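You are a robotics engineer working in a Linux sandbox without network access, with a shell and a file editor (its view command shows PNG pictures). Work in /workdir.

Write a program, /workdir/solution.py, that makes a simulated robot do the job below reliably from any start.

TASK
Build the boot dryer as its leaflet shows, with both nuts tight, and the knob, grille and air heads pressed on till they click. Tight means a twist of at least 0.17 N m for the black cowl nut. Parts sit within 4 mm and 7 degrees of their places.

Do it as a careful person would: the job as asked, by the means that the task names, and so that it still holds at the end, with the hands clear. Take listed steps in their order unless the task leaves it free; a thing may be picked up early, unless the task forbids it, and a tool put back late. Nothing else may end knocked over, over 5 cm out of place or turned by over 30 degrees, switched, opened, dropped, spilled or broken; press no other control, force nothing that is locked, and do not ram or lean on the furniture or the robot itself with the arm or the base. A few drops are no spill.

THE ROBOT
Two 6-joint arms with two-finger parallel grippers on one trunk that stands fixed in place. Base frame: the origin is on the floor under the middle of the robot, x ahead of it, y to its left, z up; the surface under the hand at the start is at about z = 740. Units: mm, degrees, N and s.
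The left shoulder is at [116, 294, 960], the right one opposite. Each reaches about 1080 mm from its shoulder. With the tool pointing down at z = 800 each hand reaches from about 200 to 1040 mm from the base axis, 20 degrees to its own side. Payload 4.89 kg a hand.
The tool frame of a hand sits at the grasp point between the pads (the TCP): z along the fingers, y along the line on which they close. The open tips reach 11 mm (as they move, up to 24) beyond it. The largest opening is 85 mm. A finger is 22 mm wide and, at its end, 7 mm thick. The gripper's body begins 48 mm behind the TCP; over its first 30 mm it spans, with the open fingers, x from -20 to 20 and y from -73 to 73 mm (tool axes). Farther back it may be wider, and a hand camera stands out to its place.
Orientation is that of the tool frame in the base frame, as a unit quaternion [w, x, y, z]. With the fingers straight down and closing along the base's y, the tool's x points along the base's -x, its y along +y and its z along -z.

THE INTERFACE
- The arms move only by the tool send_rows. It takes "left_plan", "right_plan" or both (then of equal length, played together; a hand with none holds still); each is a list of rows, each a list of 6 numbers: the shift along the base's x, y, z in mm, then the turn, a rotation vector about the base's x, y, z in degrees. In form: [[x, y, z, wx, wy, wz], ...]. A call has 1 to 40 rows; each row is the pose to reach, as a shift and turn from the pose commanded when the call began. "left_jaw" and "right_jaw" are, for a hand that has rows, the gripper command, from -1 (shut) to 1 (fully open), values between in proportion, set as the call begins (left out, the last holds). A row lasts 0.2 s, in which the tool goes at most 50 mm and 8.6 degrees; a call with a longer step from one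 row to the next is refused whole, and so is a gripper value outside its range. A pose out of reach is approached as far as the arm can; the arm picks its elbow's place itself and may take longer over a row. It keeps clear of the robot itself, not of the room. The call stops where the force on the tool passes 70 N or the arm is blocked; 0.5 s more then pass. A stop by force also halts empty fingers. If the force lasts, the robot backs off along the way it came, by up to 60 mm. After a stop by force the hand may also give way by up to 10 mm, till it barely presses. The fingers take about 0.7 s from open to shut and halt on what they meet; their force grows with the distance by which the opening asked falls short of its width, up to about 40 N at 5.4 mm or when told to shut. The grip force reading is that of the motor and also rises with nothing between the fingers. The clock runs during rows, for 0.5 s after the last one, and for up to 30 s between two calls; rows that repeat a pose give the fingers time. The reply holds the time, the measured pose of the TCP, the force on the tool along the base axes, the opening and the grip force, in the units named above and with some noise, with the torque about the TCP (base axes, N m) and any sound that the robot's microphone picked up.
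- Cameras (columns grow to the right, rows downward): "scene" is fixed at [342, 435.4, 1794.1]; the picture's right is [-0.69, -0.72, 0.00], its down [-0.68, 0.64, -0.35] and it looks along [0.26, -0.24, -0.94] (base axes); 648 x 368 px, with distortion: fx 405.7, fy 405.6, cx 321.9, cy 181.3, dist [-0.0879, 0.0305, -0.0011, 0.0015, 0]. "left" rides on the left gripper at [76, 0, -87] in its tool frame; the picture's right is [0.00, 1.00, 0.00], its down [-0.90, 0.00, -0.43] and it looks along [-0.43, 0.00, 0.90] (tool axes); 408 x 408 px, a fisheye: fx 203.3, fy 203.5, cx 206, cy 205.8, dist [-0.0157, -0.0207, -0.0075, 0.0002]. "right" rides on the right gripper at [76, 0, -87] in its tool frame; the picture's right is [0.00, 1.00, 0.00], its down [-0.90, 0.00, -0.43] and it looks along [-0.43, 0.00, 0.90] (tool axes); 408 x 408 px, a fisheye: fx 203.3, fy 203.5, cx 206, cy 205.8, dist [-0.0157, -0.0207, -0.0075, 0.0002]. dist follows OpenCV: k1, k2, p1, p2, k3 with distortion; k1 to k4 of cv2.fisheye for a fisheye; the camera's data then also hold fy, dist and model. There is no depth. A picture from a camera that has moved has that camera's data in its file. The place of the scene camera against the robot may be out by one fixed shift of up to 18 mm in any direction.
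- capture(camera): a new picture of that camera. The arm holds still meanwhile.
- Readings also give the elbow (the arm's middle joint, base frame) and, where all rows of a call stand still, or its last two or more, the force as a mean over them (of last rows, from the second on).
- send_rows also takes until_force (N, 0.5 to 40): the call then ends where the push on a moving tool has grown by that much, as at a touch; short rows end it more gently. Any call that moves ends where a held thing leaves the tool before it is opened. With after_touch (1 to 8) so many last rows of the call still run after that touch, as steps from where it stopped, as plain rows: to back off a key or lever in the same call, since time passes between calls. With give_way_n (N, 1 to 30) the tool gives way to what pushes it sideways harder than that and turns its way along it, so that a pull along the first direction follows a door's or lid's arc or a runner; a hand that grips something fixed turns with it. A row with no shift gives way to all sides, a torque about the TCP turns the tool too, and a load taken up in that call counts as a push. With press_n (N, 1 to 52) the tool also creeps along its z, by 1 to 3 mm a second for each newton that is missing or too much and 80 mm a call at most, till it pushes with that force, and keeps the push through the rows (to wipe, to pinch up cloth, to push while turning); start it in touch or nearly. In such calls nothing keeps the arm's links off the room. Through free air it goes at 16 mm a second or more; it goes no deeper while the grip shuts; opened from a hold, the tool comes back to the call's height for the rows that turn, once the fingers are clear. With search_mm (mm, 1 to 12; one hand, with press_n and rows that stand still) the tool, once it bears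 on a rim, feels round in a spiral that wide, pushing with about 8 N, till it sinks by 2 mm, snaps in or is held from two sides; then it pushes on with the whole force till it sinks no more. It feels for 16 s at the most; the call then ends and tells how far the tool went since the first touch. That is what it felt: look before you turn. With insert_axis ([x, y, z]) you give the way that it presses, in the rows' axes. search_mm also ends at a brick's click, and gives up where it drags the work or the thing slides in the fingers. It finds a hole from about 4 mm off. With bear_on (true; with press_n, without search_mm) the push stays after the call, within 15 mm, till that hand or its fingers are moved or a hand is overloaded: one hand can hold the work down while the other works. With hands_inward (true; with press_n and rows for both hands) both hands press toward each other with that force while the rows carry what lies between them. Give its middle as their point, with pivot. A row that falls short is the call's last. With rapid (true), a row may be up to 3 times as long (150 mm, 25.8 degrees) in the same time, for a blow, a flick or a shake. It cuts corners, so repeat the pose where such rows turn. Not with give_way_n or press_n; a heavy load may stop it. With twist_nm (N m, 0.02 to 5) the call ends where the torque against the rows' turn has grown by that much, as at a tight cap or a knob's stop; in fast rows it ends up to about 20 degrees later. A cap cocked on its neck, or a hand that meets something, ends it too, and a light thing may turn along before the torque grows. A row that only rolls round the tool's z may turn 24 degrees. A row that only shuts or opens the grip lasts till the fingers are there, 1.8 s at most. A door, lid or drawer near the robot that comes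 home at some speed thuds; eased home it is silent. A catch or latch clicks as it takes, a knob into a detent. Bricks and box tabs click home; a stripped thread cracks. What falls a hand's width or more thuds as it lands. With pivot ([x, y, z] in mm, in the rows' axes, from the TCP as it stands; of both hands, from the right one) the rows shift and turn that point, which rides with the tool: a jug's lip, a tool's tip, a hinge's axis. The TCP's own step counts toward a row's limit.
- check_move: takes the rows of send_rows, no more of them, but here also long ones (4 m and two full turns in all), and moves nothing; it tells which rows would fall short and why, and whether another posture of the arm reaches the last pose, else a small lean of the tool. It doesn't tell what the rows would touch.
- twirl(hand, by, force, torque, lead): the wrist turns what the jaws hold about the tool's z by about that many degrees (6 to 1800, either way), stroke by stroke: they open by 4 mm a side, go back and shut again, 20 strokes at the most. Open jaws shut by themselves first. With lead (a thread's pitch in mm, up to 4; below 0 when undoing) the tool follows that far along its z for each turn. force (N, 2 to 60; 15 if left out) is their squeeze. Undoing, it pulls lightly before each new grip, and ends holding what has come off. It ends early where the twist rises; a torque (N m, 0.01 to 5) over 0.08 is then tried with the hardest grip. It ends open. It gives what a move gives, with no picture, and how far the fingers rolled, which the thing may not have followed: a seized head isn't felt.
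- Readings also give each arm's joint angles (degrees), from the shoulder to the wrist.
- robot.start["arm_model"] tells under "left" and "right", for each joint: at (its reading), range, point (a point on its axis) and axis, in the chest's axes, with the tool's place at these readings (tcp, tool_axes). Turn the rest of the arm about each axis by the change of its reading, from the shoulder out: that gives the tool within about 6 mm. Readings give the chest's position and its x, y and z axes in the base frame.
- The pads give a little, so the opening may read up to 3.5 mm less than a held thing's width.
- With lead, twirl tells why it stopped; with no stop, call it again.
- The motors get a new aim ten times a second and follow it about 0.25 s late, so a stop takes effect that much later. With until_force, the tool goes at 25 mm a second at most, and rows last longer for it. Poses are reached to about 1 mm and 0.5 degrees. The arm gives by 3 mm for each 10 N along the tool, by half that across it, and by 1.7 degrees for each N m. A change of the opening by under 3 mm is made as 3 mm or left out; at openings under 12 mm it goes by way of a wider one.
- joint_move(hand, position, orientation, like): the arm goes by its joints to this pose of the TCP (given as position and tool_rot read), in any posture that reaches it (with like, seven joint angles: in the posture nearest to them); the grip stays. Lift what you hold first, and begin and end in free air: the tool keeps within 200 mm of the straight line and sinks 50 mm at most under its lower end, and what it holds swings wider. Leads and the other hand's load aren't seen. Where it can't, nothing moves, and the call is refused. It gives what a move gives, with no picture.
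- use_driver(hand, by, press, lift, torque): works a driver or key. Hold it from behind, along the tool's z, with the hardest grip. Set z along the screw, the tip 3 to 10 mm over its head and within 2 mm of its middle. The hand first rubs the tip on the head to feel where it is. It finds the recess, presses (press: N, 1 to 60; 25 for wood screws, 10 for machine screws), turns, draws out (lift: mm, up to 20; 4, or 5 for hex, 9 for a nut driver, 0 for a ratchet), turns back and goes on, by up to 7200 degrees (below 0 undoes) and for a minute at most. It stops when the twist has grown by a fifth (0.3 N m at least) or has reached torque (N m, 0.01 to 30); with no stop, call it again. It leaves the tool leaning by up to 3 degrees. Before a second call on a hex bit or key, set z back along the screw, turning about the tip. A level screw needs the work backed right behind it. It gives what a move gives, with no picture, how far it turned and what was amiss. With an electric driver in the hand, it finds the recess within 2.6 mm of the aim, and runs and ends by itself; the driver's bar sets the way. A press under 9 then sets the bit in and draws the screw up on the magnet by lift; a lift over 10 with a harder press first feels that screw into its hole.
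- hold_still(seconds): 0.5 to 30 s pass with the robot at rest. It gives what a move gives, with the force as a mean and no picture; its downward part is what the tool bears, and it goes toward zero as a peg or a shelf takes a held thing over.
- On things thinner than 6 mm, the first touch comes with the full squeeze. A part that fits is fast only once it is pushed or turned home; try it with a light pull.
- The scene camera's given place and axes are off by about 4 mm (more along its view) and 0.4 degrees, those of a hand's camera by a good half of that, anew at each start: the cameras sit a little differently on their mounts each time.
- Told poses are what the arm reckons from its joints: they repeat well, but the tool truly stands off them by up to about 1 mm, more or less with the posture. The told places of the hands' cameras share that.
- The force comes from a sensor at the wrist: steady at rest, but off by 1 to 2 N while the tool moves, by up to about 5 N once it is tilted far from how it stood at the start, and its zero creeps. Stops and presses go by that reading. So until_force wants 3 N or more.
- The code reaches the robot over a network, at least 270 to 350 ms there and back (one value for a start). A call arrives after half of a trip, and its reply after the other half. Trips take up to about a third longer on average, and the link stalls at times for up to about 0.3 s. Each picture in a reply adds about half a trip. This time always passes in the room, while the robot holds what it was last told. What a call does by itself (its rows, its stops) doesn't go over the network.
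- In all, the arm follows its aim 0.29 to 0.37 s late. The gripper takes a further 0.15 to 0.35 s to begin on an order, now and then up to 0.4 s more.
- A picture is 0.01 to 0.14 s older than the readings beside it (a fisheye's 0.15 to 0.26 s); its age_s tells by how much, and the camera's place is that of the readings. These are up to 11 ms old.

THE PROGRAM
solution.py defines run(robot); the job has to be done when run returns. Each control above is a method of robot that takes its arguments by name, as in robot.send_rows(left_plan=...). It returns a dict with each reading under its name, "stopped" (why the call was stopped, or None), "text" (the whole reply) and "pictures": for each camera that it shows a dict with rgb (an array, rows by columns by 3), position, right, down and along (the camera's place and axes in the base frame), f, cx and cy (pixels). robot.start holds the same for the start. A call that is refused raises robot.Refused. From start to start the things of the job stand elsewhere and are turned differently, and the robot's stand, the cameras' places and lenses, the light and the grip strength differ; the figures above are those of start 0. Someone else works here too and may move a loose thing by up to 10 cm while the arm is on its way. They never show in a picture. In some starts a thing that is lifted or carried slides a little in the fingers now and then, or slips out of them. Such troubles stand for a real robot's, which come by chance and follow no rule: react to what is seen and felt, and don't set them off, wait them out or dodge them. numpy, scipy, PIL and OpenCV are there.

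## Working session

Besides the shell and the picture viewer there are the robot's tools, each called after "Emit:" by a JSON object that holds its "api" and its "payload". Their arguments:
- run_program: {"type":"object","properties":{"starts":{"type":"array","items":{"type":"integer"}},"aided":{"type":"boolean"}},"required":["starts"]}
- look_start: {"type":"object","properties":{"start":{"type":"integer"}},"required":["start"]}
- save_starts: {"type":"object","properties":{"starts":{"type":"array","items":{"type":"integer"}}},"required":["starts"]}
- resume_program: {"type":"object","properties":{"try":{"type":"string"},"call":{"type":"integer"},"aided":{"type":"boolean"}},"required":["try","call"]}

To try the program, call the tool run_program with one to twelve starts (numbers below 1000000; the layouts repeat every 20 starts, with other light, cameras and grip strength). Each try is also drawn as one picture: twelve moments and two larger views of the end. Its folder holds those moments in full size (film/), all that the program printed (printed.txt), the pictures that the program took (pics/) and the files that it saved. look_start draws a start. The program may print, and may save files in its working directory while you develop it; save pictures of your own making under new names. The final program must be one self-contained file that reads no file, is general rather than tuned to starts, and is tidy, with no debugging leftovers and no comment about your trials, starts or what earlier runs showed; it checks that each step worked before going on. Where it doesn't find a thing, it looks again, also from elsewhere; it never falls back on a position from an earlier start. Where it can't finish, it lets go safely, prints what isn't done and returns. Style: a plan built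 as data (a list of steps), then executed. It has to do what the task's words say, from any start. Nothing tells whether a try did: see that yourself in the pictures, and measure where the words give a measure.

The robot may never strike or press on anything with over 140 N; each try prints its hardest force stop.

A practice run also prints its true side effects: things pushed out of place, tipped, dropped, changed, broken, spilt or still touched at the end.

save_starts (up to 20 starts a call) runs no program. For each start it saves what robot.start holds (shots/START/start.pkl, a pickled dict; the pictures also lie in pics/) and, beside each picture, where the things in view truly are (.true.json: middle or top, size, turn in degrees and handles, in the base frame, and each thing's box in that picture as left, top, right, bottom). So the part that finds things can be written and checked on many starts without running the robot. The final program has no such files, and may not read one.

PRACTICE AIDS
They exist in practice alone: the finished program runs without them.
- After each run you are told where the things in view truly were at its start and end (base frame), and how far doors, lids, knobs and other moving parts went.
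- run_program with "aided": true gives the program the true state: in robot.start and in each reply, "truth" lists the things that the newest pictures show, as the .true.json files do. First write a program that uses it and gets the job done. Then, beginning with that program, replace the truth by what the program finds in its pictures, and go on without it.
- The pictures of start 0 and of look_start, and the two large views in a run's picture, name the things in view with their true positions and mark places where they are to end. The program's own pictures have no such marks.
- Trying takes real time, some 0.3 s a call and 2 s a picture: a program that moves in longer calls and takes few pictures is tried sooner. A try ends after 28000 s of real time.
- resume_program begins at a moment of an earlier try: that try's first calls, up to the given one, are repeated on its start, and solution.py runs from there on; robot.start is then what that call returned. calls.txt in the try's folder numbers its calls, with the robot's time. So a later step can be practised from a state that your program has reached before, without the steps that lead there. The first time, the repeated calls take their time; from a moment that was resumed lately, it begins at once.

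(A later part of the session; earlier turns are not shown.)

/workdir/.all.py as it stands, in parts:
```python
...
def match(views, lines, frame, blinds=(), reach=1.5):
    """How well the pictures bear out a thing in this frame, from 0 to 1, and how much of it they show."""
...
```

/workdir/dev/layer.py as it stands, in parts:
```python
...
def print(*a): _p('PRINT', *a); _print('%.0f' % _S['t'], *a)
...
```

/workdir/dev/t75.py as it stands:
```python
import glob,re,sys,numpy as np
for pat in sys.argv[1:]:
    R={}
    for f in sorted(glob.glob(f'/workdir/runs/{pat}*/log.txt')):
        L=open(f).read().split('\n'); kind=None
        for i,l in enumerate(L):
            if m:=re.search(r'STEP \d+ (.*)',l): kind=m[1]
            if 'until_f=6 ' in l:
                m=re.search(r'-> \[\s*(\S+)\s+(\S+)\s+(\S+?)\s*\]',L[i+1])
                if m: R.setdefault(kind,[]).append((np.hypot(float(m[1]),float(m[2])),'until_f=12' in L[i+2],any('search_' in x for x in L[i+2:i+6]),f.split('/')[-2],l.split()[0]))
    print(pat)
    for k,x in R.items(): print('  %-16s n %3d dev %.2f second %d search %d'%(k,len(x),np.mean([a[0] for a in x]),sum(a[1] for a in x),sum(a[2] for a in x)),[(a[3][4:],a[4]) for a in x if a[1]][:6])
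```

Emit:
{"api": "run_program", "payload": {"starts": [154,157,158,159,160,161,162,163,164,165,166,168], "aided": true}}

```text
start 154: the program ran to its end; ended at 1029 s after 389 calls; force stops 0; side effects: none; picture: runs/025_start154/film.png
truly, at the start (base frame, mm): fan wheel middle [784.0, -37.0, 747.0], turned 34.0 degrees; fan cowl middle [401.0, 216.0, 757.0], turned -113.0 degrees; dust filter middle [437.0, 392.0, 748.0], turned -102.0 degrees; cedar cartridge middle [359.0, 480.0, 761.0], turned 156.0 degrees; long air tube middle [428.0, 530.0, 810.0], turned 180.0 degrees; cedar cartridge middle [701.0, -49.0, 761.0], turned -56.0 degrees; long air tube middle [517.0, -62.0, 810.0], turned 177.0 degrees; cedar cartridge middle [679.0, 482.0, 761.0], turned -98.0 degrees; short air tube middle [442.0, 455.0, 785.0], turned -162.0 degrees; cedar cartridge middle [623.0, -127.0, 761.0], turned 100.0 degrees; short air tube middle [445.0, -156.0, 785.0], turned -48.0 degrees; fan grille middle [403.0, 83.0, 749.0], turned -167.0 degrees; heat knob middle [501.0, 483.0, 749.0], turned -92.0 degrees; black cowl nut middle [568.0, 566.0, 747.0], turned 169.0 degrees; black cowl nut middle [445.0, -15.0, 747.0], turned -109.0 degrees; air head middle [349.0, 376.0, 762.0], turned -31.0 degrees
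truly, at the end (base frame, mm): fan cowl middle [533.0, 235.0, 812.0], turned -90.0 degrees; dust filter middle [533.0, 236.0, 826.0], turned -101.0 degrees; long air tube middle [618.0, 312.0, 871.0], turned -180.0 degrees; long air tube middle [618.0, 238.0, 871.0], turned 176.0 degrees; short air tube middle [618.0, 90.0, 846.0], turned -162.0 degrees; short air tube middle [618.0, 164.0, 846.0], turned -48.0 degrees; fan grille middle [533.0, 235.0, 830.0], turned -167.0 degrees; heat knob middle [533.0, 89.0, 806.0], turned -93.0 degrees; black cowl nut middle [533.0, 302.0, 808.0], turned 147.0 degrees; black cowl nut middle [533.0, 170.0, 808.0], turned -130.0 degrees; air head middle [618.0, 312.0, 949.0], turned -31.0 degrees; air head middle [618.0, 90.0, 899.0], turned 132.0 degrees; air head middle [618.0, 238.0, 949.0], turned -94.0 degrees; air head middle [618.0, 164.0, 899.0], turned 144.0 degrees; boot dryer base middle [573.0, 201.0, 780.0], turned -90.0 degrees; heel riser middle [451.0, -756.0, 746.0], turned -90.0 degrees
1029 The boot dryer is built.

start 157: the program ran to its end; ended at 963 s after 381 calls; force stops 0; side effects: none; picture: runs/025_start157/film.png
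truly, at the start (base frame, mm): fan wheel middle [583.0, -62.0, 747.0], turned -89.0 degrees; fan cowl middle [531.0, 227.0, 757.0], turned -88.0 degrees; dust filter middle [733.0, 364.0, 748.0], turned 91.0 degrees; cedar cartridge middle [444.0, 297.0, 761.0], turned 128.0 degrees; long air tube middle [457.0, 236.0, 810.0], turned -79.0 degrees; cedar cartridge middle [449.0, -21.0, 761.0], turned -120.0 degrees; long air tube middle [868.0, -109.0, 810.0], turned -124.0 degrees; cedar cartridge middle [709.0, 442.0, 761.0], turned 1.0 degrees; short air tube middle [509.0, 359.0, 785.0], turned 38.0 degrees; cedar cartridge middle [612.0, -118.0, 761.0], turned 144.0 degrees; short air tube middle [471.0, -198.0, 785.0], turned -33.0 degrees; fan grille middle [514.0, 13.0, 749.0], turned 92.0 degrees; heat knob middle [620.0, 371.0, 749.0], turned 21.0 degrees; black cowl nut middle [579.0, 476.0, 747.0], turned -116.0 degrees; black cowl nut middle [710.0, -40.0, 747.0], turned 114.0 degrees; air head middle [455.0, 464.0, 762.0], turned 17.0 degrees
truly, at the end (base frame, mm): fan cowl middle [633.0, 185.0, 812.0], turned -90.0 degrees; long air tube middle [718.0, 187.0, 871.0], turned -79.0 degrees; long air tube middle [718.0, 262.0, 871.0], turned -124.0 degrees; short air tube middle [718.0, 39.0, 846.0], turned 38.0 degrees; short air tube middle [718.0, 114.0, 846.0], turned -33.0 degrees; fan grille middle [633.0, 185.0, 830.0], turned 92.0 degrees; heat knob middle [633.0, 38.0, 806.0], turned 17.0 degrees; black cowl nut middle [633.0, 251.0, 808.0], turned -136.0 degrees; black cowl nut middle [633.0, 119.0, 808.0], turned 82.0 degrees; air head middle [718.0, 187.0, 949.0], turned 18.0 degrees; air head middle [718.0, 114.0, 899.0], turned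 -91.0 degrees; air head middle [718.0, 262.0, 949.0], turned 177.0 degrees; air head middle [718.0, 39.0, 899.0], turned 89.0 degrees; boot dryer base middle [673.0, 150.0, 780.0], turned -90.0 degrees; dryer leaflet middle [955.0, 161.0, 873.0], turned -95.0 degrees; brass thumb nut middle [469.0, -434.0, 747.0], turned 90.0 degrees
963 The boot dryer is built.

start 158: the program ran to its end; ended at 1004 s after 396 calls; force stops 0; side effects: none; picture: runs/025_start158/film.png
truly, at the start (base frame, mm): fan wheel middle [443.0, 74.0, 747.0], turned 98.0 degrees; fan cowl middle [532.0, 138.0, 757.0], turned -83.0 degrees; dust filter middle [447.0, 259.0, 748.0], turned 114.0 degrees; cedar cartridge middle [526.0, 302.0, 761.0], turned -175.0 degrees; long air tube middle [532.0, 543.0, 810.0], turned 98.0 degrees; cedar cartridge middle [512.0, 251.0, 761.0], turned -42.0 degrees; long air tube middle [657.0, -82.0, 810.0], turned 153.0 degrees; cedar cartridge middle [785.0, 378.0, 761.0], turned -6.0 degrees; short air tube middle [788.0, 500.0, 785.0], turned -41.0 degrees; cedar cartridge middle [791.0, 15.0, 761.0], turned 95.0 degrees; short air tube middle [757.0, -46.0, 785.0], turned 51.0 degrees; fan grille middle [567.0, -68.0, 749.0], turned -9.0 degrees; heat knob middle [598.0, 536.0, 749.0], turned 13.0 degrees; black cowl nut middle [687.0, 583.0, 747.0], turned 62.0 degrees; black cowl nut middle [804.0, 158.0, 747.0], turned 105.0 degrees; air head middle [521.0, 447.0, 762.0], turned 79.0 degrees
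truly, at the end (base frame, mm): fan cowl middle [634.0, 285.0, 812.0], turned -90.0 degrees; dust filter middle [634.0, 285.0, 826.0], turned 115.0 degrees; long air tube middle [718.0, 287.0, 871.0], turned 98.0 degrees; long air tube middle [718.0, 361.0, 871.0], turned 153.0 degrees; short air tube middle [718.0, 140.0, 846.0], turned -41.0 degrees; short air tube middle [718.0, 214.0, 846.0], turned 50.0 degrees; fan grille middle [634.0, 285.0, 830.0], turned -11.0 degrees; heat knob middle [634.0, 138.0, 806.0], turned 18.0 degrees; black cowl nut middle [634.0, 351.0, 808.0], turned 39.0 degrees; black cowl nut middle [634.0, 219.0, 808.0], turned 75.0 degrees; air head middle [718.0, 214.0, 899.0], turned 79.0 degrees; air head middle [718.0, 140.0, 899.0], turned 33.0 degrees; air head middle [718.0, 361.0, 949.0], turned -167.0 degrees; air head middle [718.0, 287.0, 949.0], turned 132.0 degrees; heel riser middle [551.0, -706.0, 746.0], turned -90.0 degrees; heel block middle [551.0, -795.0, 757.0], turned -90.0 degrees
1004 The boot dryer is built.

start 159: the program ran to its end; ended at 1057 s after 420 calls; force stops 0; side effects: none; picture: runs/025_start159/film.png
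truly, at the start (base frame, mm): fan wheel middle [703.0, -34.0, 747.0], turned 129.0 degrees; fan cowl middle [470.0, -103.0, 757.0], turned -4.0 degrees; dust filter middle [536.0, 360.0, 748.0], turned 24.0 degrees; cedar cartridge middle [682.0, 389.0, 761.0], turned 79.0 degrees; long air tube middle [703.0, 463.0, 810.0], turned 19.0 degrees; cedar cartridge middle [604.0, -168.0, 761.0], turned -164.0 degrees; long air tube middle [788.0, 228.0, 810.0], turned -58.0 degrees; cedar cartridge middle [482.0, 284.0, 761.0], turned 36.0 degrees; short air tube middle [685.0, 542.0, 785.0], turned -175.0 degrees; cedar cartridge middle [753.0, -127.0, 761.0], turned 30.0 degrees; short air tube middle [545.0, 152.0, 785.0], turned -88.0 degrees; fan grille middle [508.0, 51.0, 749.0], turned 142.0 degrees; heat knob middle [470.0, 568.0, 749.0], turned 48.0 degrees; black cowl nut middle [510.0, 230.0, 747.0], turned 93.0 degrees; black cowl nut middle [805.0, -63.0, 747.0], turned 68.0 degrees; air head middle [763.0, 496.0, 762.0], turned -12.0 degrees
truly, at the end (base frame, mm): fan cowl middle [633.0, 235.0, 812.0], turned -90.0 degrees; long air tube middle [717.0, 311.0, 871.0], turned 19.0 degrees; long air tube middle [717.0, 238.0, 871.0], turned -59.0 degrees; short air tube middle [718.0, 164.0, 846.0], turned -174.0 degrees; short air tube middle [719.0, 90.0, 846.0], turned -89.0 degrees; fan grille middle [633.0, 235.0, 830.0], turned 145.0 degrees; heat knob middle [633.0, 88.0, 806.0], turned 48.0 degrees; black cowl nut middle [633.0, 169.0, 808.0], turned 69.0 degrees; black cowl nut middle [633.0, 301.0, 808.0], turned -6.0 degrees; air head middle [718.0, 311.0, 949.0], turned -13.0 degrees; air head middle [717.0, 238.0, 949.0], turned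 5.0 degrees; air head middle [718.0, 164.0, 899.0], turned -67.0 degrees; air head middle [719.0, 90.0, 899.0], turned 71.0 degrees; brass thumb nut middle [469.0, -384.0, 747.0], turned 90.0 degrees; heel riser middle [551.0, -756.0, 746.0], turned -90.0 degrees; heel riser middle [551.0, -384.0, 746.0], turned -90.0 degrees
124 Trying again: the fingers did not get hold of the fan cowl.
1057 The boot dryer is built.

start 160: the program ran to its end; ended at 1051 s after 389 calls; force stops 0; side effects: none; picture: runs/025_start160/film.png
truly, at the start (base frame, mm): fan wheel middle [469.0, 29.0, 747.0], turned -73.0 degrees; fan cowl middle [539.0, 391.0, 757.0], turned 4.0 degrees; dust filter middle [817.0, 467.0, 748.0], turned 79.0 degrees; cedar cartridge middle [499.0, 510.0, 761.0], turned 33.0 degrees; long air tube middle [746.0, 476.0, 810.0], turned -175.0 degrees; cedar cartridge middle [851.0, -211.0, 761.0], turned -33.0 degrees; long air tube middle [506.0, -123.0, 810.0], turned -129.0 degrees; cedar cartridge middle [912.0, 379.0, 761.0], turned 115.0 degrees; short air tube middle [769.0, 351.0, 785.0], turned 112.0 degrees; cedar cartridge middle [730.0, -111.0, 761.0], turned -101.0 degrees; short air tube middle [654.0, -64.0, 785.0], turned 167.0 degrees; fan grille middle [430.0, -93.0, 749.0], turned -112.0 degrees; heat knob middle [504.0, 249.0, 749.0], turned 53.0 degrees; black cowl nut middle [486.0, 117.0, 747.0], turned 89.0 degrees; black cowl nut middle [734.0, -46.0, 747.0], turned 54.0 degrees; air head middle [515.0, 182.0, 762.0], turned -162.0 degrees
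truly, at the end (base frame, mm): fan cowl middle [633.0, 185.0, 812.0], turned 91.0 degrees; dust filter middle [633.0, 185.0, 826.0], turned 78.0 degrees; long air tube middle [718.0, 262.0, 871.0], turned -175.0 degrees; long air tube middle [718.0, 187.0, 871.0], turned -129.0 degrees; short air tube middle [718.0, 39.0, 846.0], turned 113.0 degrees; short air tube middle [718.0, 114.0, 846.0], turned 167.0 degrees; fan grille middle [633.0, 185.0, 830.0], turned -113.0 degrees; heat knob middle [633.0, 38.0, 806.0], turned 52.0 degrees; black cowl nut middle [633.0, 251.0, 808.0], turned 64.0 degrees; black cowl nut middle [633.0, 119.0, 808.0], turned 29.0 degrees; air head middle [718.0, 39.0, 899.0], turned -162.0 degrees; air head middle [718.0, 262.0, 949.0], turned 148.0 degrees; air head middle [718.0, 187.0, 949.0], turned -160.0 degrees; air head middle [718.0, 114.0, 899.0], turned -29.0 degrees; brass thumb nut middle [469.0, -434.0, 747.0], turned 90.0 degrees; heel riser middle [551.0, -434.0, 746.0], turned -90.0 degrees
1050 The boot dryer is built.

start 161: the program ran to its end; ended at 1052 s after 401 calls; force stops 0; side effects: none; picture: runs/025_start161/film.png
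truly, at the start (base frame, mm): fan wheel middle [455.0, 28.0, 747.0], turned -11.0 degrees; fan cowl middle [524.0, 84.0, 757.0], turned -91.0 degrees; dust filter middle [539.0, 295.0, 748.0], turned -68.0 degrees; cedar cartridge middle [880.0, 426.0, 761.0], turned -121.0 degrees; long air tube middle [723.0, 467.0, 810.0], turned 29.0 degrees; cedar cartridge middle [776.0, -120.0, 761.0], turned 78.0 degrees; long air tube middle [686.0, -81.0, 810.0], turned -170.0 degrees; cedar cartridge middle [566.0, 410.0, 761.0], turned 50.0 degrees; short air tube middle [724.0, 354.0, 785.0], turned -18.0 degrees; cedar cartridge middle [835.0, -90.0, 761.0], turned -147.0 degrees; short air tube middle [640.0, -154.0, 785.0], turned 55.0 degrees; fan grille middle [544.0, -91.0, 749.0], turned -149.0 degrees; heat knob middle [457.0, 107.0, 749.0], turned -170.0 degrees; black cowl nut middle [471.0, 475.0, 747.0], turned 140.0 degrees; black cowl nut middle [579.0, -195.0, 747.0], turned 128.0 degrees; air head middle [507.0, 412.0, 762.0], turned -55.0 degrees
truly, at the end (base frame, mm): fan cowl middle [633.0, 185.0, 812.0], turned -91.0 degrees; dust filter middle [633.0, 185.0, 826.0], turned -68.0 degrees; long air tube middle [718.0, 262.0, 871.0], turned 29.0 degrees; long air tube middle [718.0, 187.0, 871.0], turned -177.0 degrees; short air tube middle [718.0, 39.0, 846.0], turned -18.0 degrees; short air tube middle [718.0, 113.0, 846.0], turned 55.0 degrees; fan grille middle [633.0, 185.0, 830.0], turned -150.0 degrees; heat knob middle [633.0, 38.0, 806.0], turned -170.0 degrees; black cowl nut middle [634.0, 251.0, 808.0], turned 114.0 degrees; black cowl nut middle [633.0, 119.0, 808.0], turned 101.0 degrees; air head middle [718.0, 39.0, 899.0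], turned -56.0 degrees; air head middle [718.0, 187.0, 949.0], turned -119.0 degrees; air head middle [718.0, 262.0, 949.0], turned -120.0 degrees; air head middle [718.0, 113.0, 899.0], turned -91.0 degrees; boot dryer base middle [674.0, 150.0, 780.0], turned -90.0 degrees; brass thumb nut middle [469.0, -434.0, 747.0], turned 90.0 degrees
1052 The boot dryer is built.

start 162: the program ran to its end; ended at 996 s after 391 calls; force stops 0; side effects: none; picture: runs/025_start162/film.png
truly, at the start (base frame, mm): fan wheel middle [718.0, -208.0, 747.0], turned -62.0 degrees; fan cowl middle [442.0, 149.0, 757.0], turned -91.0 degrees; dust filter middle [369.0, 207.0, 748.0], turned -25.0 degrees; cedar cartridge middle [768.0, 387.0, 761.0], turned -134.0 degrees; long air tube middle [476.0, 520.0, 810.0], turned 124.0 degrees; cedar cartridge middle [634.0, -68.0, 761.0], turned -166.0 degrees; long air tube middle [712.0, -132.0, 810.0], turned 169.0 degrees; cedar cartridge middle [344.0, 300.0, 761.0], turned -171.0 degrees; short air tube middle [605.0, 355.0, 785.0], turned -63.0 degrees; cedar cartridge middle [524.0, -52.0, 761.0], turned 144.0 degrees; short air tube middle [597.0, -122.0, 785.0], turned -106.0 degrees; fan grille middle [400.0, -164.0, 749.0], turned 54.0 degrees; heat knob middle [664.0, 352.0, 749.0], turned 77.0 degrees; black cowl nut middle [430.0, 305.0, 747.0], turned 147.0 degrees; black cowl nut middle [342.0, -14.0, 747.0], turned 138.0 degrees; air head middle [344.0, 487.0, 762.0], turned 67.0 degrees
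truly, at the end (base frame, mm): fan cowl middle [533.0, 186.0, 812.0], turned -90.0 degrees; dust filter middle [534.0, 186.0, 826.0], turned -24.0 degrees; long air tube middle [618.0, 262.0, 871.0], turned 124.0 degrees; long air tube middle [618.0, 188.0, 871.0], turned 169.0 degrees; short air tube middle [617.0, 40.0, 846.0], turned -63.0 degrees; short air tube middle [618.0, 114.0, 846.0], turned -106.0 degrees; fan grille middle [533.0, 186.0, 830.0], turned 54.0 degrees; heat knob middle [533.0, 39.0, 806.0], turned 77.0 degrees; black cowl nut middle [533.0, 120.0, 808.0], turned 122.0 degrees; black cowl nut middle [534.0, 252.0, 808.0], turned 113.0 degrees; air head middle [618.0, 188.0, 949.0], turned 67.0 degrees; air head middle [617.0, 40.0, 899.0], turned -29.0 degrees; air head middle [618.0, 262.0, 949.0], turned -133.0 degrees; air head middle [618.0, 114.0, 899.0], turned 173.0 degrees; brass thumb nut middle [369.0, -434.0, 747.0], turned 90.0 degrees; heel riser middle [451.0, -434.0, 746.0], turned -90.0 degrees
996 The boot dryer is built.

start 163: the program ran to its end; ended at 1051 s after 419 calls; force stops 0; side effects: none; picture: runs/025_start163/film.png
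truly, at the start (base frame, mm): fan wheel middle [322.0, 313.0, 747.0], turned 33.0 degrees; fan cowl middle [247.0, 514.0, 757.0], turned -91.0 degrees; dust filter middle [297.0, 647.0, 748.0], turned 31.0 degrees; cedar cartridge middle [322.0, 476.0, 761.0], turned -54.0 degrees; long air tube middle [593.0, 324.0, 810.0], turned 105.0 degrees; cedar cartridge middle [296.0, 42.0, 761.0], turned -21.0 degrees; long air tube middle [355.0, 73.0, 810.0], turned 13.0 degrees; cedar cartridge middle [595.0, 625.0, 761.0], turned 146.0 degrees; short air tube middle [618.0, 671.0, 785.0], turned 88.0 degrees; cedar cartridge middle [487.0, -14.0, 761.0], turned -8.0 degrees; short air tube middle [670.0, 64.0, 785.0], turned 89.0 degrees; fan grille middle [456.0, 53.0, 749.0], turned -96.0 degrees; heat knob middle [394.0, 578.0, 749.0], turned -124.0 degrees; black cowl nut middle [310.0, 381.0, 747.0], turned -50.0 degrees; black cowl nut middle [374.0, -57.0, 747.0], turned -36.0 degrees; air head middle [490.0, 624.0, 762.0], turned 56.0 degrees
truly, at the end (base frame, mm): fan cowl middle [432.0, 336.0, 812.0], turned -90.0 degrees; dust filter middle [432.0, 337.0, 826.0], turned 32.0 degrees; long air tube middle [517.0, 411.0, 871.0], turned 105.0 degrees; long air tube middle [517.0, 337.0, 871.0], turned 13.0 degrees; short air tube middle [517.0, 264.0, 846.0], turned 88.0 degrees; short air tube middle [516.0, 190.0, 846.0], turned 89.0 degrees; fan grille middle [432.0, 336.0, 830.0], turned -94.0 degrees; heat knob middle [432.0, 189.0, 806.0], turned -123.0 degrees; black cowl nut middle [433.0, 402.0, 808.0], turned -76.0 degrees; black cowl nut middle [432.0, 270.0, 808.0], turned -64.0 degrees; air head middle [517.0, 264.0, 899.0], turned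 56.0 degrees; air head middle [516.0, 190.0, 899.0], turned -18.0 degrees; air head middle [517.0, 337.0, 949.0], turned -97.0 degrees; air head middle [517.0, 411.0, 949.0], turned 68.0 degrees; heel riser middle [351.0, -656.0, 746.0], turned -90.0 degrees; right inner toe half middle [498.0, -658.0, 753.0], turned -90.0 degrees
1051 The boot dryer is built.

start 164: the program ran to its end; ended at 1059 s after 431 calls; force stops 0; side effects: none; picture: runs/025_start164/film.png
truly, at the start (base frame, mm): fan wheel middle [486.0, 11.0, 747.0], turned -169.0 degrees; fan cowl middle [392.0, 231.0, 757.0], turned 89.0 degrees; dust filter middle [639.0, 528.0, 748.0], turned -155.0 degrees; cedar cartridge middle [487.0, 232.0, 761.0], turned -132.0 degrees; long air tube middle [696.0, 393.0, 810.0], turned 151.0 degrees; cedar cartridge middle [739.0, -23.0, 761.0], turned 110.0 degrees; long air tube middle [500.0, -125.0, 810.0], turned -88.0 degrees; cedar cartridge middle [463.0, 303.0, 761.0], turned -35.0 degrees; short air tube middle [494.0, 531.0, 785.0], turned -164.0 degrees; cedar cartridge middle [552.0, -108.0, 761.0], turned 74.0 degrees; short air tube middle [444.0, -86.0, 785.0], turned 32.0 degrees; fan grille middle [671.0, -135.0, 749.0], turned -105.0 degrees; heat knob middle [414.0, 26.0, 749.0], turned 135.0 degrees; black cowl nut middle [608.0, 425.0, 747.0], turned -62.0 degrees; black cowl nut middle [694.0, -56.0, 747.0], turned -73.0 degrees; air head middle [555.0, 374.0, 762.0], turned 91.0 degrees
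truly, at the end (base frame, mm): fan cowl middle [584.0, 185.0, 812.0], turned 90.0 degrees; dust filter middle [584.0, 185.0, 826.0], turned 161.0 degrees; long air tube middle [668.0, 262.0, 871.0], turned 151.0 degrees; long air tube middle [668.0, 188.0, 871.0], turned -88.0 degrees; short air tube middle [669.0, 113.0, 846.0], turned -164.0 degrees; short air tube middle [669.0, 40.0, 846.0], turned 32.0 degrees; fan grille middle [584.0, 185.0, 830.0], turned -105.0 degrees; heat knob middle [583.0, 38.0, 806.0], turned 135.0 degrees; black cowl nut middle [583.0, 251.0, 808.0], turned -79.0 degrees; black cowl nut middle [583.0, 119.0, 808.0], turned -101.0 degrees; air head middle [669.0, 113.0, 899.0], turned 91.0 degrees; air head middle [669.0, 40.0, 899.0], turned 13.0 degrees; air head middle [668.0, 262.0, 949.0], turned -24.0 degrees; air head middle [668.0, 188.0, 949.0], turned -127.0 degrees; brass thumb nut middle [419.0, -434.0, 747.0], turned 90.0 degrees; heel riser middle [501.0, -434.0, 746.0], turned -90.0 degrees
1059 The boot dryer is built.

start 165: the program ran to its end; ended at 1051 s after 396 calls; force stops 0; side effects: none; picture: runs/025_start165/film.png
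truly, at the start (base frame, mm): fan wheel middle [320.0, -5.0, 747.0], turned 161.0 degrees; fan cowl middle [293.0, 162.0, 757.0], turned -60.0 degrees; dust filter middle [393.0, 31.0, 748.0], turned 49.0 degrees; cedar cartridge middle [395.0, 156.0, 761.0], turned 111.0 degrees; long air tube middle [621.0, 328.0, 810.0], turned 103.0 degrees; cedar cartridge middle [401.0, -49.0, 761.0], turned 16.0 degrees; long air tube middle [673.0, -202.0, 810.0], turned 77.0 degrees; cedar cartridge middle [510.0, 407.0, 761.0], turned -160.0 degrees; short air tube middle [415.0, 455.0, 785.0], turned -115.0 degrees; cedar cartridge middle [391.0, 110.0, 761.0], turned 133.0 degrees; short air tube middle [440.0, -182.0, 785.0], turned 144.0 degrees; fan grille middle [330.0, -109.0, 749.0], turned -94.0 degrees; heat knob middle [402.0, 377.0, 749.0], turned 179.0 degrees; black cowl nut middle [519.0, 448.0, 747.0], turned -91.0 degrees; black cowl nut middle [531.0, -114.0, 747.0], turned 148.0 degrees; air head middle [654.0, 433.0, 762.0], turned 60.0 degrees
truly, at the end (base frame, mm): fan cowl middle [484.0, 185.0, 812.0], turned -90.0 degrees; dust filter middle [484.0, 185.0, 826.0], turned 49.0 degrees; long air tube middle [569.0, 187.0, 871.0], turned 105.0 degrees; long air tube middle [568.0, 262.0, 871.0], turned 78.0 degrees; short air tube middle [568.0, 114.0, 846.0], turned -118.0 degrees; short air tube middle [569.0, 40.0, 846.0], turned 144.0 degrees; fan grille middle [484.0, 185.0, 830.0], turned -103.0 degrees; heat knob middle [483.0, 38.0, 806.0], turned -179.0 degrees; black cowl nut middle [484.0, 251.0, 808.0], turned -110.0 degrees; black cowl nut middle [484.0, 119.0, 808.0], turned 120.0 degrees; air head middle [568.0, 261.0, 949.0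], turned 60.0 degrees; air head middle [569.0, 187.0, 949.0], turned -32.0 degrees; air head middle [569.0, 40.0, 899.0], turned -109.0 degrees; air head middle [568.0, 114.0, 899.0], turned 87.0 degrees; heel riser middle [401.0, -434.0, 746.0], turned -90.0 degrees; brass thumb nut middle [319.0, -434.0, 747.0], turned 90.0 degrees
1051 The boot dryer is built.

start 166: the program ran to its end; ended at 1011 s after 390 calls; force stops 0; side effects: none; picture: runs/025_start166/film.png
truly, at the start (base frame, mm): fan wheel middle [476.0, 212.0, 747.0], turned -149.0 degrees; fan cowl middle [478.0, 344.0, 757.0], turned 94.0 degrees; dust filter middle [474.0, 110.0, 748.0], turned -99.0 degrees; cedar cartridge middle [706.0, 531.0, 761.0], turned 1.0 degrees; long air tube middle [616.0, 390.0, 810.0], turned 62.0 degrees; cedar cartridge middle [543.0, -163.0, 761.0], turned -123.0 degrees; long air tube middle [596.0, -117.0, 810.0], turned 112.0 degrees; cedar cartridge middle [764.0, 390.0, 761.0], turned 156.0 degrees; short air tube middle [720.0, 392.0, 785.0], turned 93.0 degrees; cedar cartridge middle [799.0, 118.0, 761.0], turned 169.0 degrees; short air tube middle [891.0, -34.0, 785.0], turned 137.0 degrees; fan grille middle [537.0, -19.0, 749.0], turned -50.0 degrees; heat knob middle [559.0, 421.0, 749.0], turned -88.0 degrees; black cowl nut middle [802.0, 509.0, 747.0], turned 89.0 degrees; black cowl nut middle [460.0, -39.0, 747.0], turned -27.0 degrees; air head middle [682.0, 454.0, 762.0], turned 51.0 degrees
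truly, at the end (base frame, mm): fan cowl middle [633.0, 235.0, 812.0], turned 90.0 degrees; long air tube middle [719.0, 312.0, 871.0], turned 62.0 degrees; long air tube middle [718.0, 238.0, 871.0], turned 113.0 degrees; short air tube middle [717.0, 90.0, 846.0], turned 92.0 degrees; short air tube middle [717.0, 164.0, 846.0], turned 137.0 degrees; fan grille middle [633.0, 235.0, 830.0], turned -49.0 degrees; heat knob middle [633.0, 89.0, 806.0], turned -88.0 degrees; black cowl nut middle [633.0, 302.0, 808.0], turned 73.0 degrees; black cowl nut middle [633.0, 170.0, 808.0], turned -51.0 degrees; air head middle [718.0, 238.0, 949.0], turned 51.0 degrees; air head middle [717.0, 90.0, 899.0], turned 50.0 degrees; air head middle [719.0, 312.0, 949.0], turned 108.0 degrees; air head middle [717.0, 164.0, 899.0], turned -171.0 degrees; brass thumb nut middle [469.0, -384.0, 747.0], turned 90.0 degrees; heel riser middle [551.0, -756.0, 746.0], turned -90.0 degrees; heel riser middle [551.0, -384.0, 746.0], turned -90.0 degrees
1011 The boot dryer is built.

start 168: the program ran to its end; ended at 1081 s after 416 calls; force stops 0; side effects: none; picture: runs/025_start168/film.png
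truly, at the start (base frame, mm): fan wheel middle [397.0, -170.0, 747.0], turned 79.0 degrees; fan cowl middle [467.0, 163.0, 757.0], turned -96.0 degrees; dust filter middle [494.0, 9.0, 748.0], turned -19.0 degrees; cedar cartridge middle [420.0, 470.0, 761.0], turned 174.0 degrees; long air tube middle [757.0, 463.0, 810.0], turned 3.0 degrees; cedar cartridge middle [741.0, 76.0, 761.0], turned 0.0 degrees; long air tube middle [509.0, -74.0, 810.0], turned 34.0 degrees; cedar cartridge middle [454.0, 308.0, 761.0], turned 100.0 degrees; short air tube middle [708.0, 350.0, 785.0], turned -120.0 degrees; cedar cartridge middle [562.0, -183.0, 761.0], turned -97.0 degrees; short air tube middle [728.0, -125.0, 785.0], turned 52.0 degrees; fan grille middle [416.0, 18.0, 749.0], turned 168.0 degrees; heat knob middle [525.0, 329.0, 749.0], turned 107.0 degrees; black cowl nut middle [651.0, 462.0, 747.0], turned -97.0 degrees; black cowl nut middle [503.0, -136.0, 747.0], turned -143.0 degrees; air head middle [481.0, 529.0, 762.0], turned -99.0 degrees
truly, at the end (base frame, mm): fan cowl middle [583.0, 185.0, 812.0], turned -90.0 degrees; dust filter middle [583.0, 185.0, 826.0], turned -20.0 degrees; long air tube middle [668.0, 261.0, 871.0], turned 0.0 degrees; long air tube middle [668.0, 187.0, 871.0], turned 33.0 degrees; short air tube middle [668.0, 38.0, 846.0], turned -120.0 degrees; short air tube middle [668.0, 113.0, 846.0], turned 53.0 degrees; fan grille middle [583.0, 185.0, 830.0], turned 169.0 degrees; heat knob middle [583.0, 38.0, 806.0], turned 105.0 degrees; black cowl nut middle [583.0, 251.0, 808.0], turned -124.0 degrees; black cowl nut middle [583.0, 119.0, 808.0], turned -170.0 degrees; air head middle [668.0, 261.0, 949.0], turned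 -100.0 degrees; air head middle [668.0, 113.0, 899.0], turned -153.0 degrees; air head middle [668.0, 38.0, 899.0], turned -13.0 degrees; air head middle [668.0, 187.0, 949.0], turned -3.0 degrees; brass thumb nut middle [419.0, -434.0, 747.0], turned 90.0 degrees; heel riser middle [501.0, -434.0, 746.0], turned -90.0 degrees
869 Trying again: the long air tube slipped out of the fingers.
1081 The boot dryer is built.
```

```bash
cd /workdir; python dev/t75.py 025; grep -H "GONE\|JUMP\|FOUND\|put down\|nudge\|check_move\|blocked\|passed" runs/025*/log.txt | sed 's/runs.025_//; s/.log.txt//; s/  */ /g' | cut -c1-150 | head -50; cat runs/025*/log.txt | grep "  inspect v" | sed 's/.*inspect v[0-9]* //' | python -c "
import sys,re,numpy as np
R={}
for l in sys.stdin:
    m=re.match(r'(.*) score (\S+) h (\S+)',l)
    R.setdefault(m[1],[]).append((float(m[2]),float(m[3])))
for k,x in R.items():
    x=np.array(x); s=np.sort(x[:,0]); print('%-16s'%k,len(x),'low',s[:4].round(2),'h',x[:,1].min(),x[:,1].max())
"; grep -h "twist_n" runs/02[45]*/log.txt | sed 's/  */ /g' | awk '{print $11}' | sort -n | tr '\n' ' '
```

```text
025
  heat knob        n  12 dev 0.34 second 0 search 0 []
  fan wheel        n  12 dev 0.51 second 3 search 2 [('start158', '112'), ('start159', '101'), ('start165', '111')]
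  fan cowl         n  12 dev 0.48 second 2 search 0 [('start160', '141'), ('start166', '133')]
  cowl nut         n  24 dev 0.68 second 4 search 0 [('start154', '170'), ('start162', '166'), ('start163', '209'), ('start164', '350')]
  dust filter      n  12 dev 0.65 second 3 search 0 [('start158', '582'), ('start161', '572'), ('start165', '590')]
  fan grille       n  12 dev 0.69 second 4 search 0 [('start154', '619'), ('start158', '615'), ('start164', '615'), ('start165', '622')]
  cedar cartridge  n  48 dev 0.58 second 0 search 0 []
  short air tube   n  24 dev 0.44 second 1 search 0 [('start166', '796')]
  long air tube    n  24 dev 0.52 second 2 search 1 [('start154', '870'), ('start159', '900')]
  air head         n  48 dev 0.49 second 11 search 2 [('start158', '949'), ('start158', '984'), ('start159', '971'), ('start162', '869'), ('start162', '904'), ('start162', '976')]
start159: 158 #92 FOUND v22 fan cowl [496.5 -29.3 757. ] axis [ -0. -0. 100.] tilt 0 m 0.79 true [-0.5 0.3 -0. ] t0
start160: 602 #161 JUMP v34 cedar cartridge [ 732. -112.1 740. ] [ 736.8 -114.1 740. ] true [-6.8 3.1 0. ] t0
start160: 647 #182 JUMP v37 cedar cartridge [ 736.8 -114.1 740. ] [ 730.3 -112.4 740. ] true [-0.3 1.4 0. ] t0
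start161: 735 #233 put down cedar cartridge
start161: 756 #245 JUMP v52 cedar cartridge [542.7 -71.2 740. ] [537.5 -71.7 740. ] true [ 0.5 1.7 -0. ] t0
start163: 106 #64 check_move: left hand would fall short: row 4 (row 4: the arm would meet the robot's body; short by 15.0 mm and 0.0 degrees; no clea
start163: 106 #65 check_move: left hand would fall short: row 5 (row 5: the arm would meet the robot's body; short by 15.0 mm and 0.0 degrees; no clea
start163: 106 #66 check_move: left hand would fall short: row 4 (row 4: the arm would meet the robot's body; short by 81.0 mm and 0.0 degrees; no clea
start163: 106 #67 check_move: left hand would fall short: row 5 (row 5: the arm would meet the robot's body; short by 81.0 mm and 0.0 degrees; no clea
start163: 115 #71 GONE v17 air head [247.3 163.9 740. ] true [242.7 460.1 0. ] t0
start163: 148 #90 FOUND v21 air head [247.8 163.1 762. ] axis [ 0. 0. 100.] tilt 0 m 0.92 true [242.2 460.9 -0. ] t0
start163: 386 #138 check_move: left hand would fall short: row 3 (row 3: the arm would meet the robot's body; short by 25.0 mm and 0.0 degrees; no cle
start163: 386 #139 check_move: left hand would fall short: row 4 (row 4: the arm would meet the robot's body; short by 25.0 mm and 0.0 degrees; no cle
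start163: 386 #140 check_move: left hand would fall short: row 3 (row 3: the arm would meet the robot's body; short by 19.0 mm and 0.0 degrees; no cle
start163: 386 #141 check_move: left hand would fall short: row 4 (row 4: the arm would meet the robot's body; short by 19.0 mm and 0.0 degrees; no cle
start164: 550 #145 put down dust filter
start164: 911 #350 GONE v77 air head [490.7 143.9 740. ] true [ 64.3 230.1 0. ] t0
start164: 944 #367 FOUND v81 air head [415. 128. 762.] axis [ -0. 0. 100.] tilt 0 m 0.82 true [140. 246. -0.] t0
start168: 899 #322 FOUND v70 long air tube [757.6 463.5 810. ] axis [ -0. -0. 100.] tilt 0 m 0.80 true [ 0.4 0.5 -0. ] t0
heat knob        12 low [0.72 0.74 0.77 0.78] h 0.1 2.4
fan wheel        12 low [0.88 0.91 0.92 0.92] h 0.2 1.6
fan cowl         12 low [0.82 0.82 0.83 0.88] h -1.4 2.2
dust filter      12 low [0.43 0.44 0.47 0.49] h 0.2 1.8
fan grille       12 low [0.92 0.95 0.95 0.96] h 0.4 4.0
cedar cartridge  48 low [0.68 0.7  0.74 0.74] h -1.2 2.6
short air tube   24 low [0.71 0.79 0.83 0.84] h 0.0 3.3
long air tube    24 low [0.78 0.8  0.82 0.82] h -0.8 3.9
air head         48 low [0.65 0.67 0.7  0.75] h -2.4 3.3
-0.32 -0.29 -0.28 -0.28 -0.28 -0.27 -0.27 -0.25 -0.25 -0.25 -0.25 -0.25 -0.25 -0.24 -0.23 -0.23 -0.23 -0.23 -0.23 -0.22 -0.22 -0.2 -0.2 -0.19 -0.19 -0.19 -0.18 -0.18 -0.16 -0.16 -0.15 -0.15 -0.15 -0.15 -0.15 -0.14 -0.14 -0.13 -0.12 -0.12 -0.12 -0.12 -0.11 -0.1 -0.1 -0.02 
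```

View /workdir/runs/025_start168/film.png

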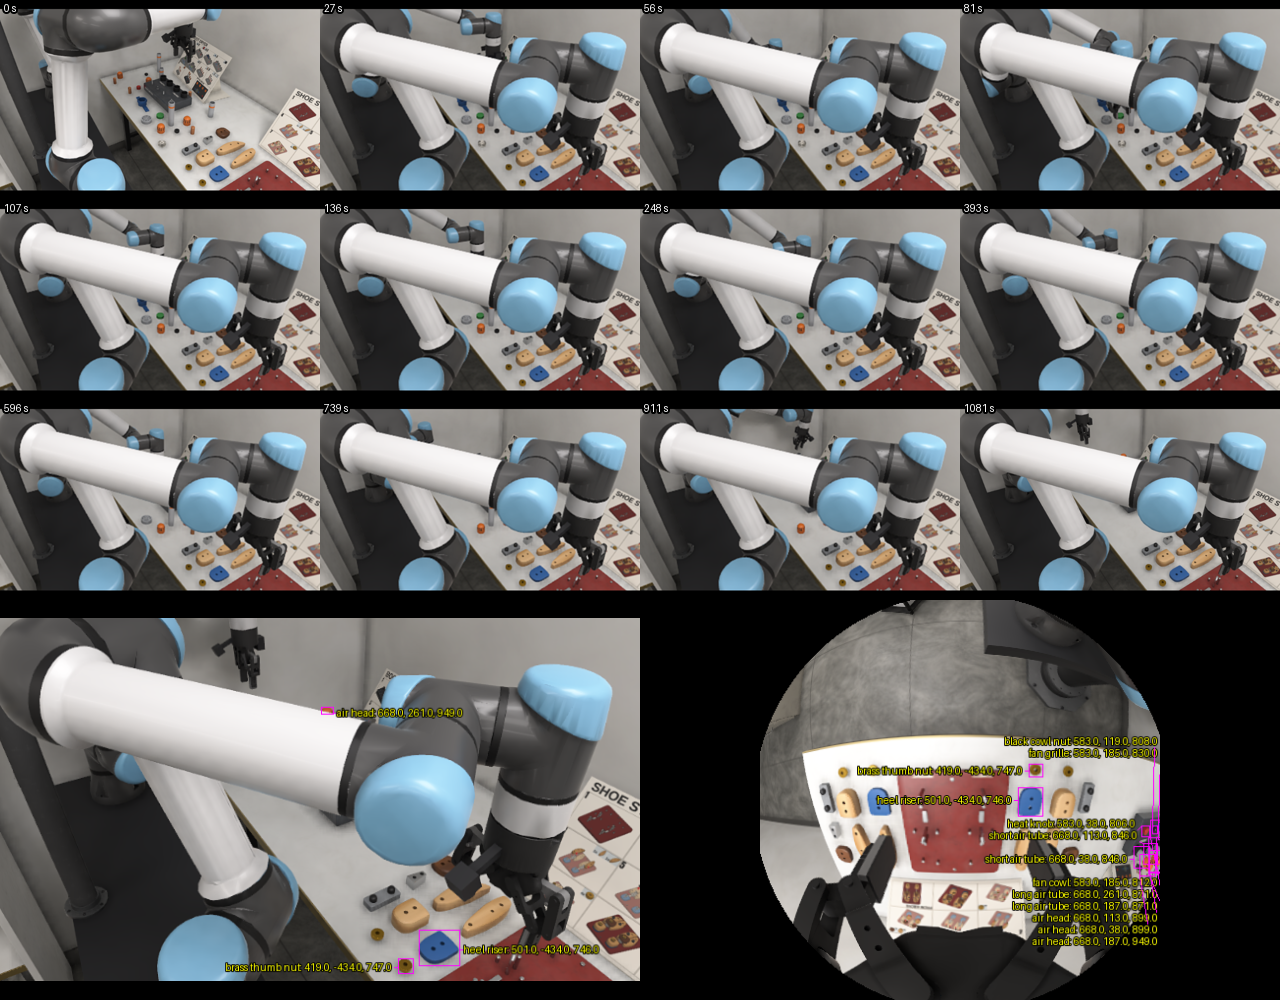

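```bash
cd /workdir && grep -H -B1 "twist_n" runs/02[45]*/log.txt | sed 's/runs.//; s/.log.txt//; s/  */ /g' | grep -B1 "Mz -0.0\|Mz -0.1 \|Mz -0.11" | cut -c1-230; ls runs/025_start168 | grep -v "^v[0-9]"; grep -n "twirl\|twist" runs/025_start168/calls.txt | cut -c1-400
```

```text
024_start140- 348 #111 twirl hand=left by=1800 lead=1.0 torque=0.25 z 827.8 F [-0.6, -0.9, 0.0] Mz -0.01 gap 37.2 | the twist at the wrist rose to the torque asked for | None {'fingers rolled': 116.0, 'strokes': 3}
--
--
024_start142- 340 #108 twirl hand=left by=1800 lead=1.0 torque=0.25 z 828.4 F [0.2, 0.2, -0.7] Mz -0.02 gap 37.6 | the twist at the wrist rose to the torque asked for | None {'fingers rolled': 128.0, 'strokes': 3}
--
--
024_start142- 546 #135 twirl hand=left by=1800 lead=1.0 torque=0.25 z 830.4 F [-0.2, 0.2, -0.1] Mz -0.01 gap 37.2 | the twist at the wrist rose to the torque asked for | None {'fingers rolled': 303.0, 'strokes': 4}
--
--
024_start143- 342 #106 twirl hand=left by=1800 lead=1.0 torque=0.25 z 829.5 F [-0.2, -0.1, 0.7] Mz -0.01 gap 36.4 | the twist at the wrist rose to the torque asked for | None {'fingers rolled': 127.0, 'strokes': 3}
--
024_start143- 554 #136 twirl hand=left by=1800 lead=1.0 torque=0.25 z 829.4 F [0.1, -0.1, 0.4] Mz 0.01 gap 37.6 | the twist at the wrist rose to the torque asked for | None {'fingers rolled': 256.0, 'strokes': 4}
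024_start143: 557 #138 twist_n=0.2 z 829.5 F [0.4, 0.0, 0.3] Mz -0.1 gap 24.5 | stopped in row 3 (left hand): the torque grew by the amount asked | None 
--
--
024_start147- 355 #108 twirl hand=left by=1800 lead=1.0 torque=0.25 z 830.2 F [0.2, 0.0, -0.4] Mz -0.01 gap 37.6 | the twist at the wrist rose to the torque asked for | None {'fingers rolled': 127.0, 'strokes': 3}
--
--
024_start148- 348 #107 twirl hand=left by=1800 lead=1.0 torque=0.25 z 829.3 F [-0.7, 0.5, 0.2] Mz -0.04 gap 36.1 | the twist at the wrist rose to the torque asked for | None {'fingers rolled': 253.0, 'strokes': 4}
--
024_start152- 404 #136 twirl hand=left by=1800 lead=1.0 torque=0.25 z 831.8 F [-0.1, 0.2, -0.2] Mz 0.0 gap 36.5 | the twist at the wrist rose to the torque asked for | None {'fingers rolled': 102.0, 'strokes': 3}
024_start152: 407 #138 twist_n=0.2 z 831.9 F [0.9, 0.8, -0.2] Mz -0.11 gap 24.3 | stopped in row 3 (left hand): the torque grew by the amount asked | None 
--
024_start152- 619 #165 twirl hand=left by=1800 lead=1.0 torque=0.25 z 830.1 F [-1.1, 0.3, 0.2] Mz -0.01 gap 37.6 | the twist at the wrist rose to the torque asked for | None {'fingers rolled': 79.0, 'strokes': 3}
--
--
024_start156- 337 #104 twirl hand=left by=1800 lead=1.0 torque=0.25 z 828.9 F [-0.3, -0.2, 0.0] Mz -0.02 gap 36.3 | the twist at the wrist rose to the torque asked for | None {'fingers rolled': 126.0, 'strokes': 3}
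--
--
024_start156- 549 #130 twirl hand=left by=1800 lead=1.0 torque=0.25 z 830.4 F [-0.1, 0.9, 0.0] Mz -0.01 gap 36.3 | the twist at the wrist rose to the torque asked for | None {'fingers rolled': 302.0, 'strokes': 4}
--
--
025_start164- 323 #105 twirl hand=left by=1800 lead=1.0 torque=0.25 z 830.3 F [0.1, -0.3, 0.4] Mz -0.03 gap 36.3 | the twist at the wrist rose to the torque asked for | None {'fingers rolled': 106.0, 'strokes': 3}
--
--
025_start164- 529 #134 twirl hand=left by=1800 lead=1.0 torque=0.25 z 830.2 F [0.0, 0.0, 0.1] Mz -0.02 gap 37.2 | the twist at the wrist rose to the torque asked for | None {'fingers rolled': 322.0, 'strokes': 4}
--
--
025_start166- 338 #108 twirl hand=left by=1800 lead=1.0 torque=0.25 z 828.5 F [0.4, -0.4, -0.5] Mz -0.01 gap 37.2 | the twist at the wrist rose to the torque asked for | None {'fingers rolled': 127.0, 'strokes': 3}
025_start166: 341 #110 twist_n=0.2 z 828.6 F [-1.2, 0.7, 1.1] Mz -0.1 gap 24.0 | stopped in row 3 (left hand): the torque grew by the amount asked | None 
--
025_start166- 549 #136 twirl hand=left by=1800 lead=1.0 torque=0.25 z 828.8 F [0.0, 0.3, -0.4] Mz -0.01 gap 37.2 | the twist at the wrist rose to the torque asked for | None {'fingers rolled': 283.0, 'strokes': 4}
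025_start166: 554 #138 twist_n=0.2 z 828.8 F [0.5, 1.9, 0.5] Mz -0.02 gap 24.5 | stopped in row 6 (left hand): the torque grew by the amount asked | None 
--
--
025_start168- 565 #135 twirl hand=left by=1800 lead=1.0 torque=0.25 z 828.7 F [0.3, 0.5, 0.0] Mz -0.02 gap 36.3 | the twist at the wrist rose to the torque asked for | None {'fingers rolled': 250.0, 'strokes': 4}
calls.txt
film
film.png
log.txt
pics
printed.txt
solution.py
105:105 248.0 s twirl
106:106 314.1 s twirl
107:107 351.4 s twirl
133:133 461.5 s twirl
134:134 526.5 s twirl
135:135 564.6 s twirl
```

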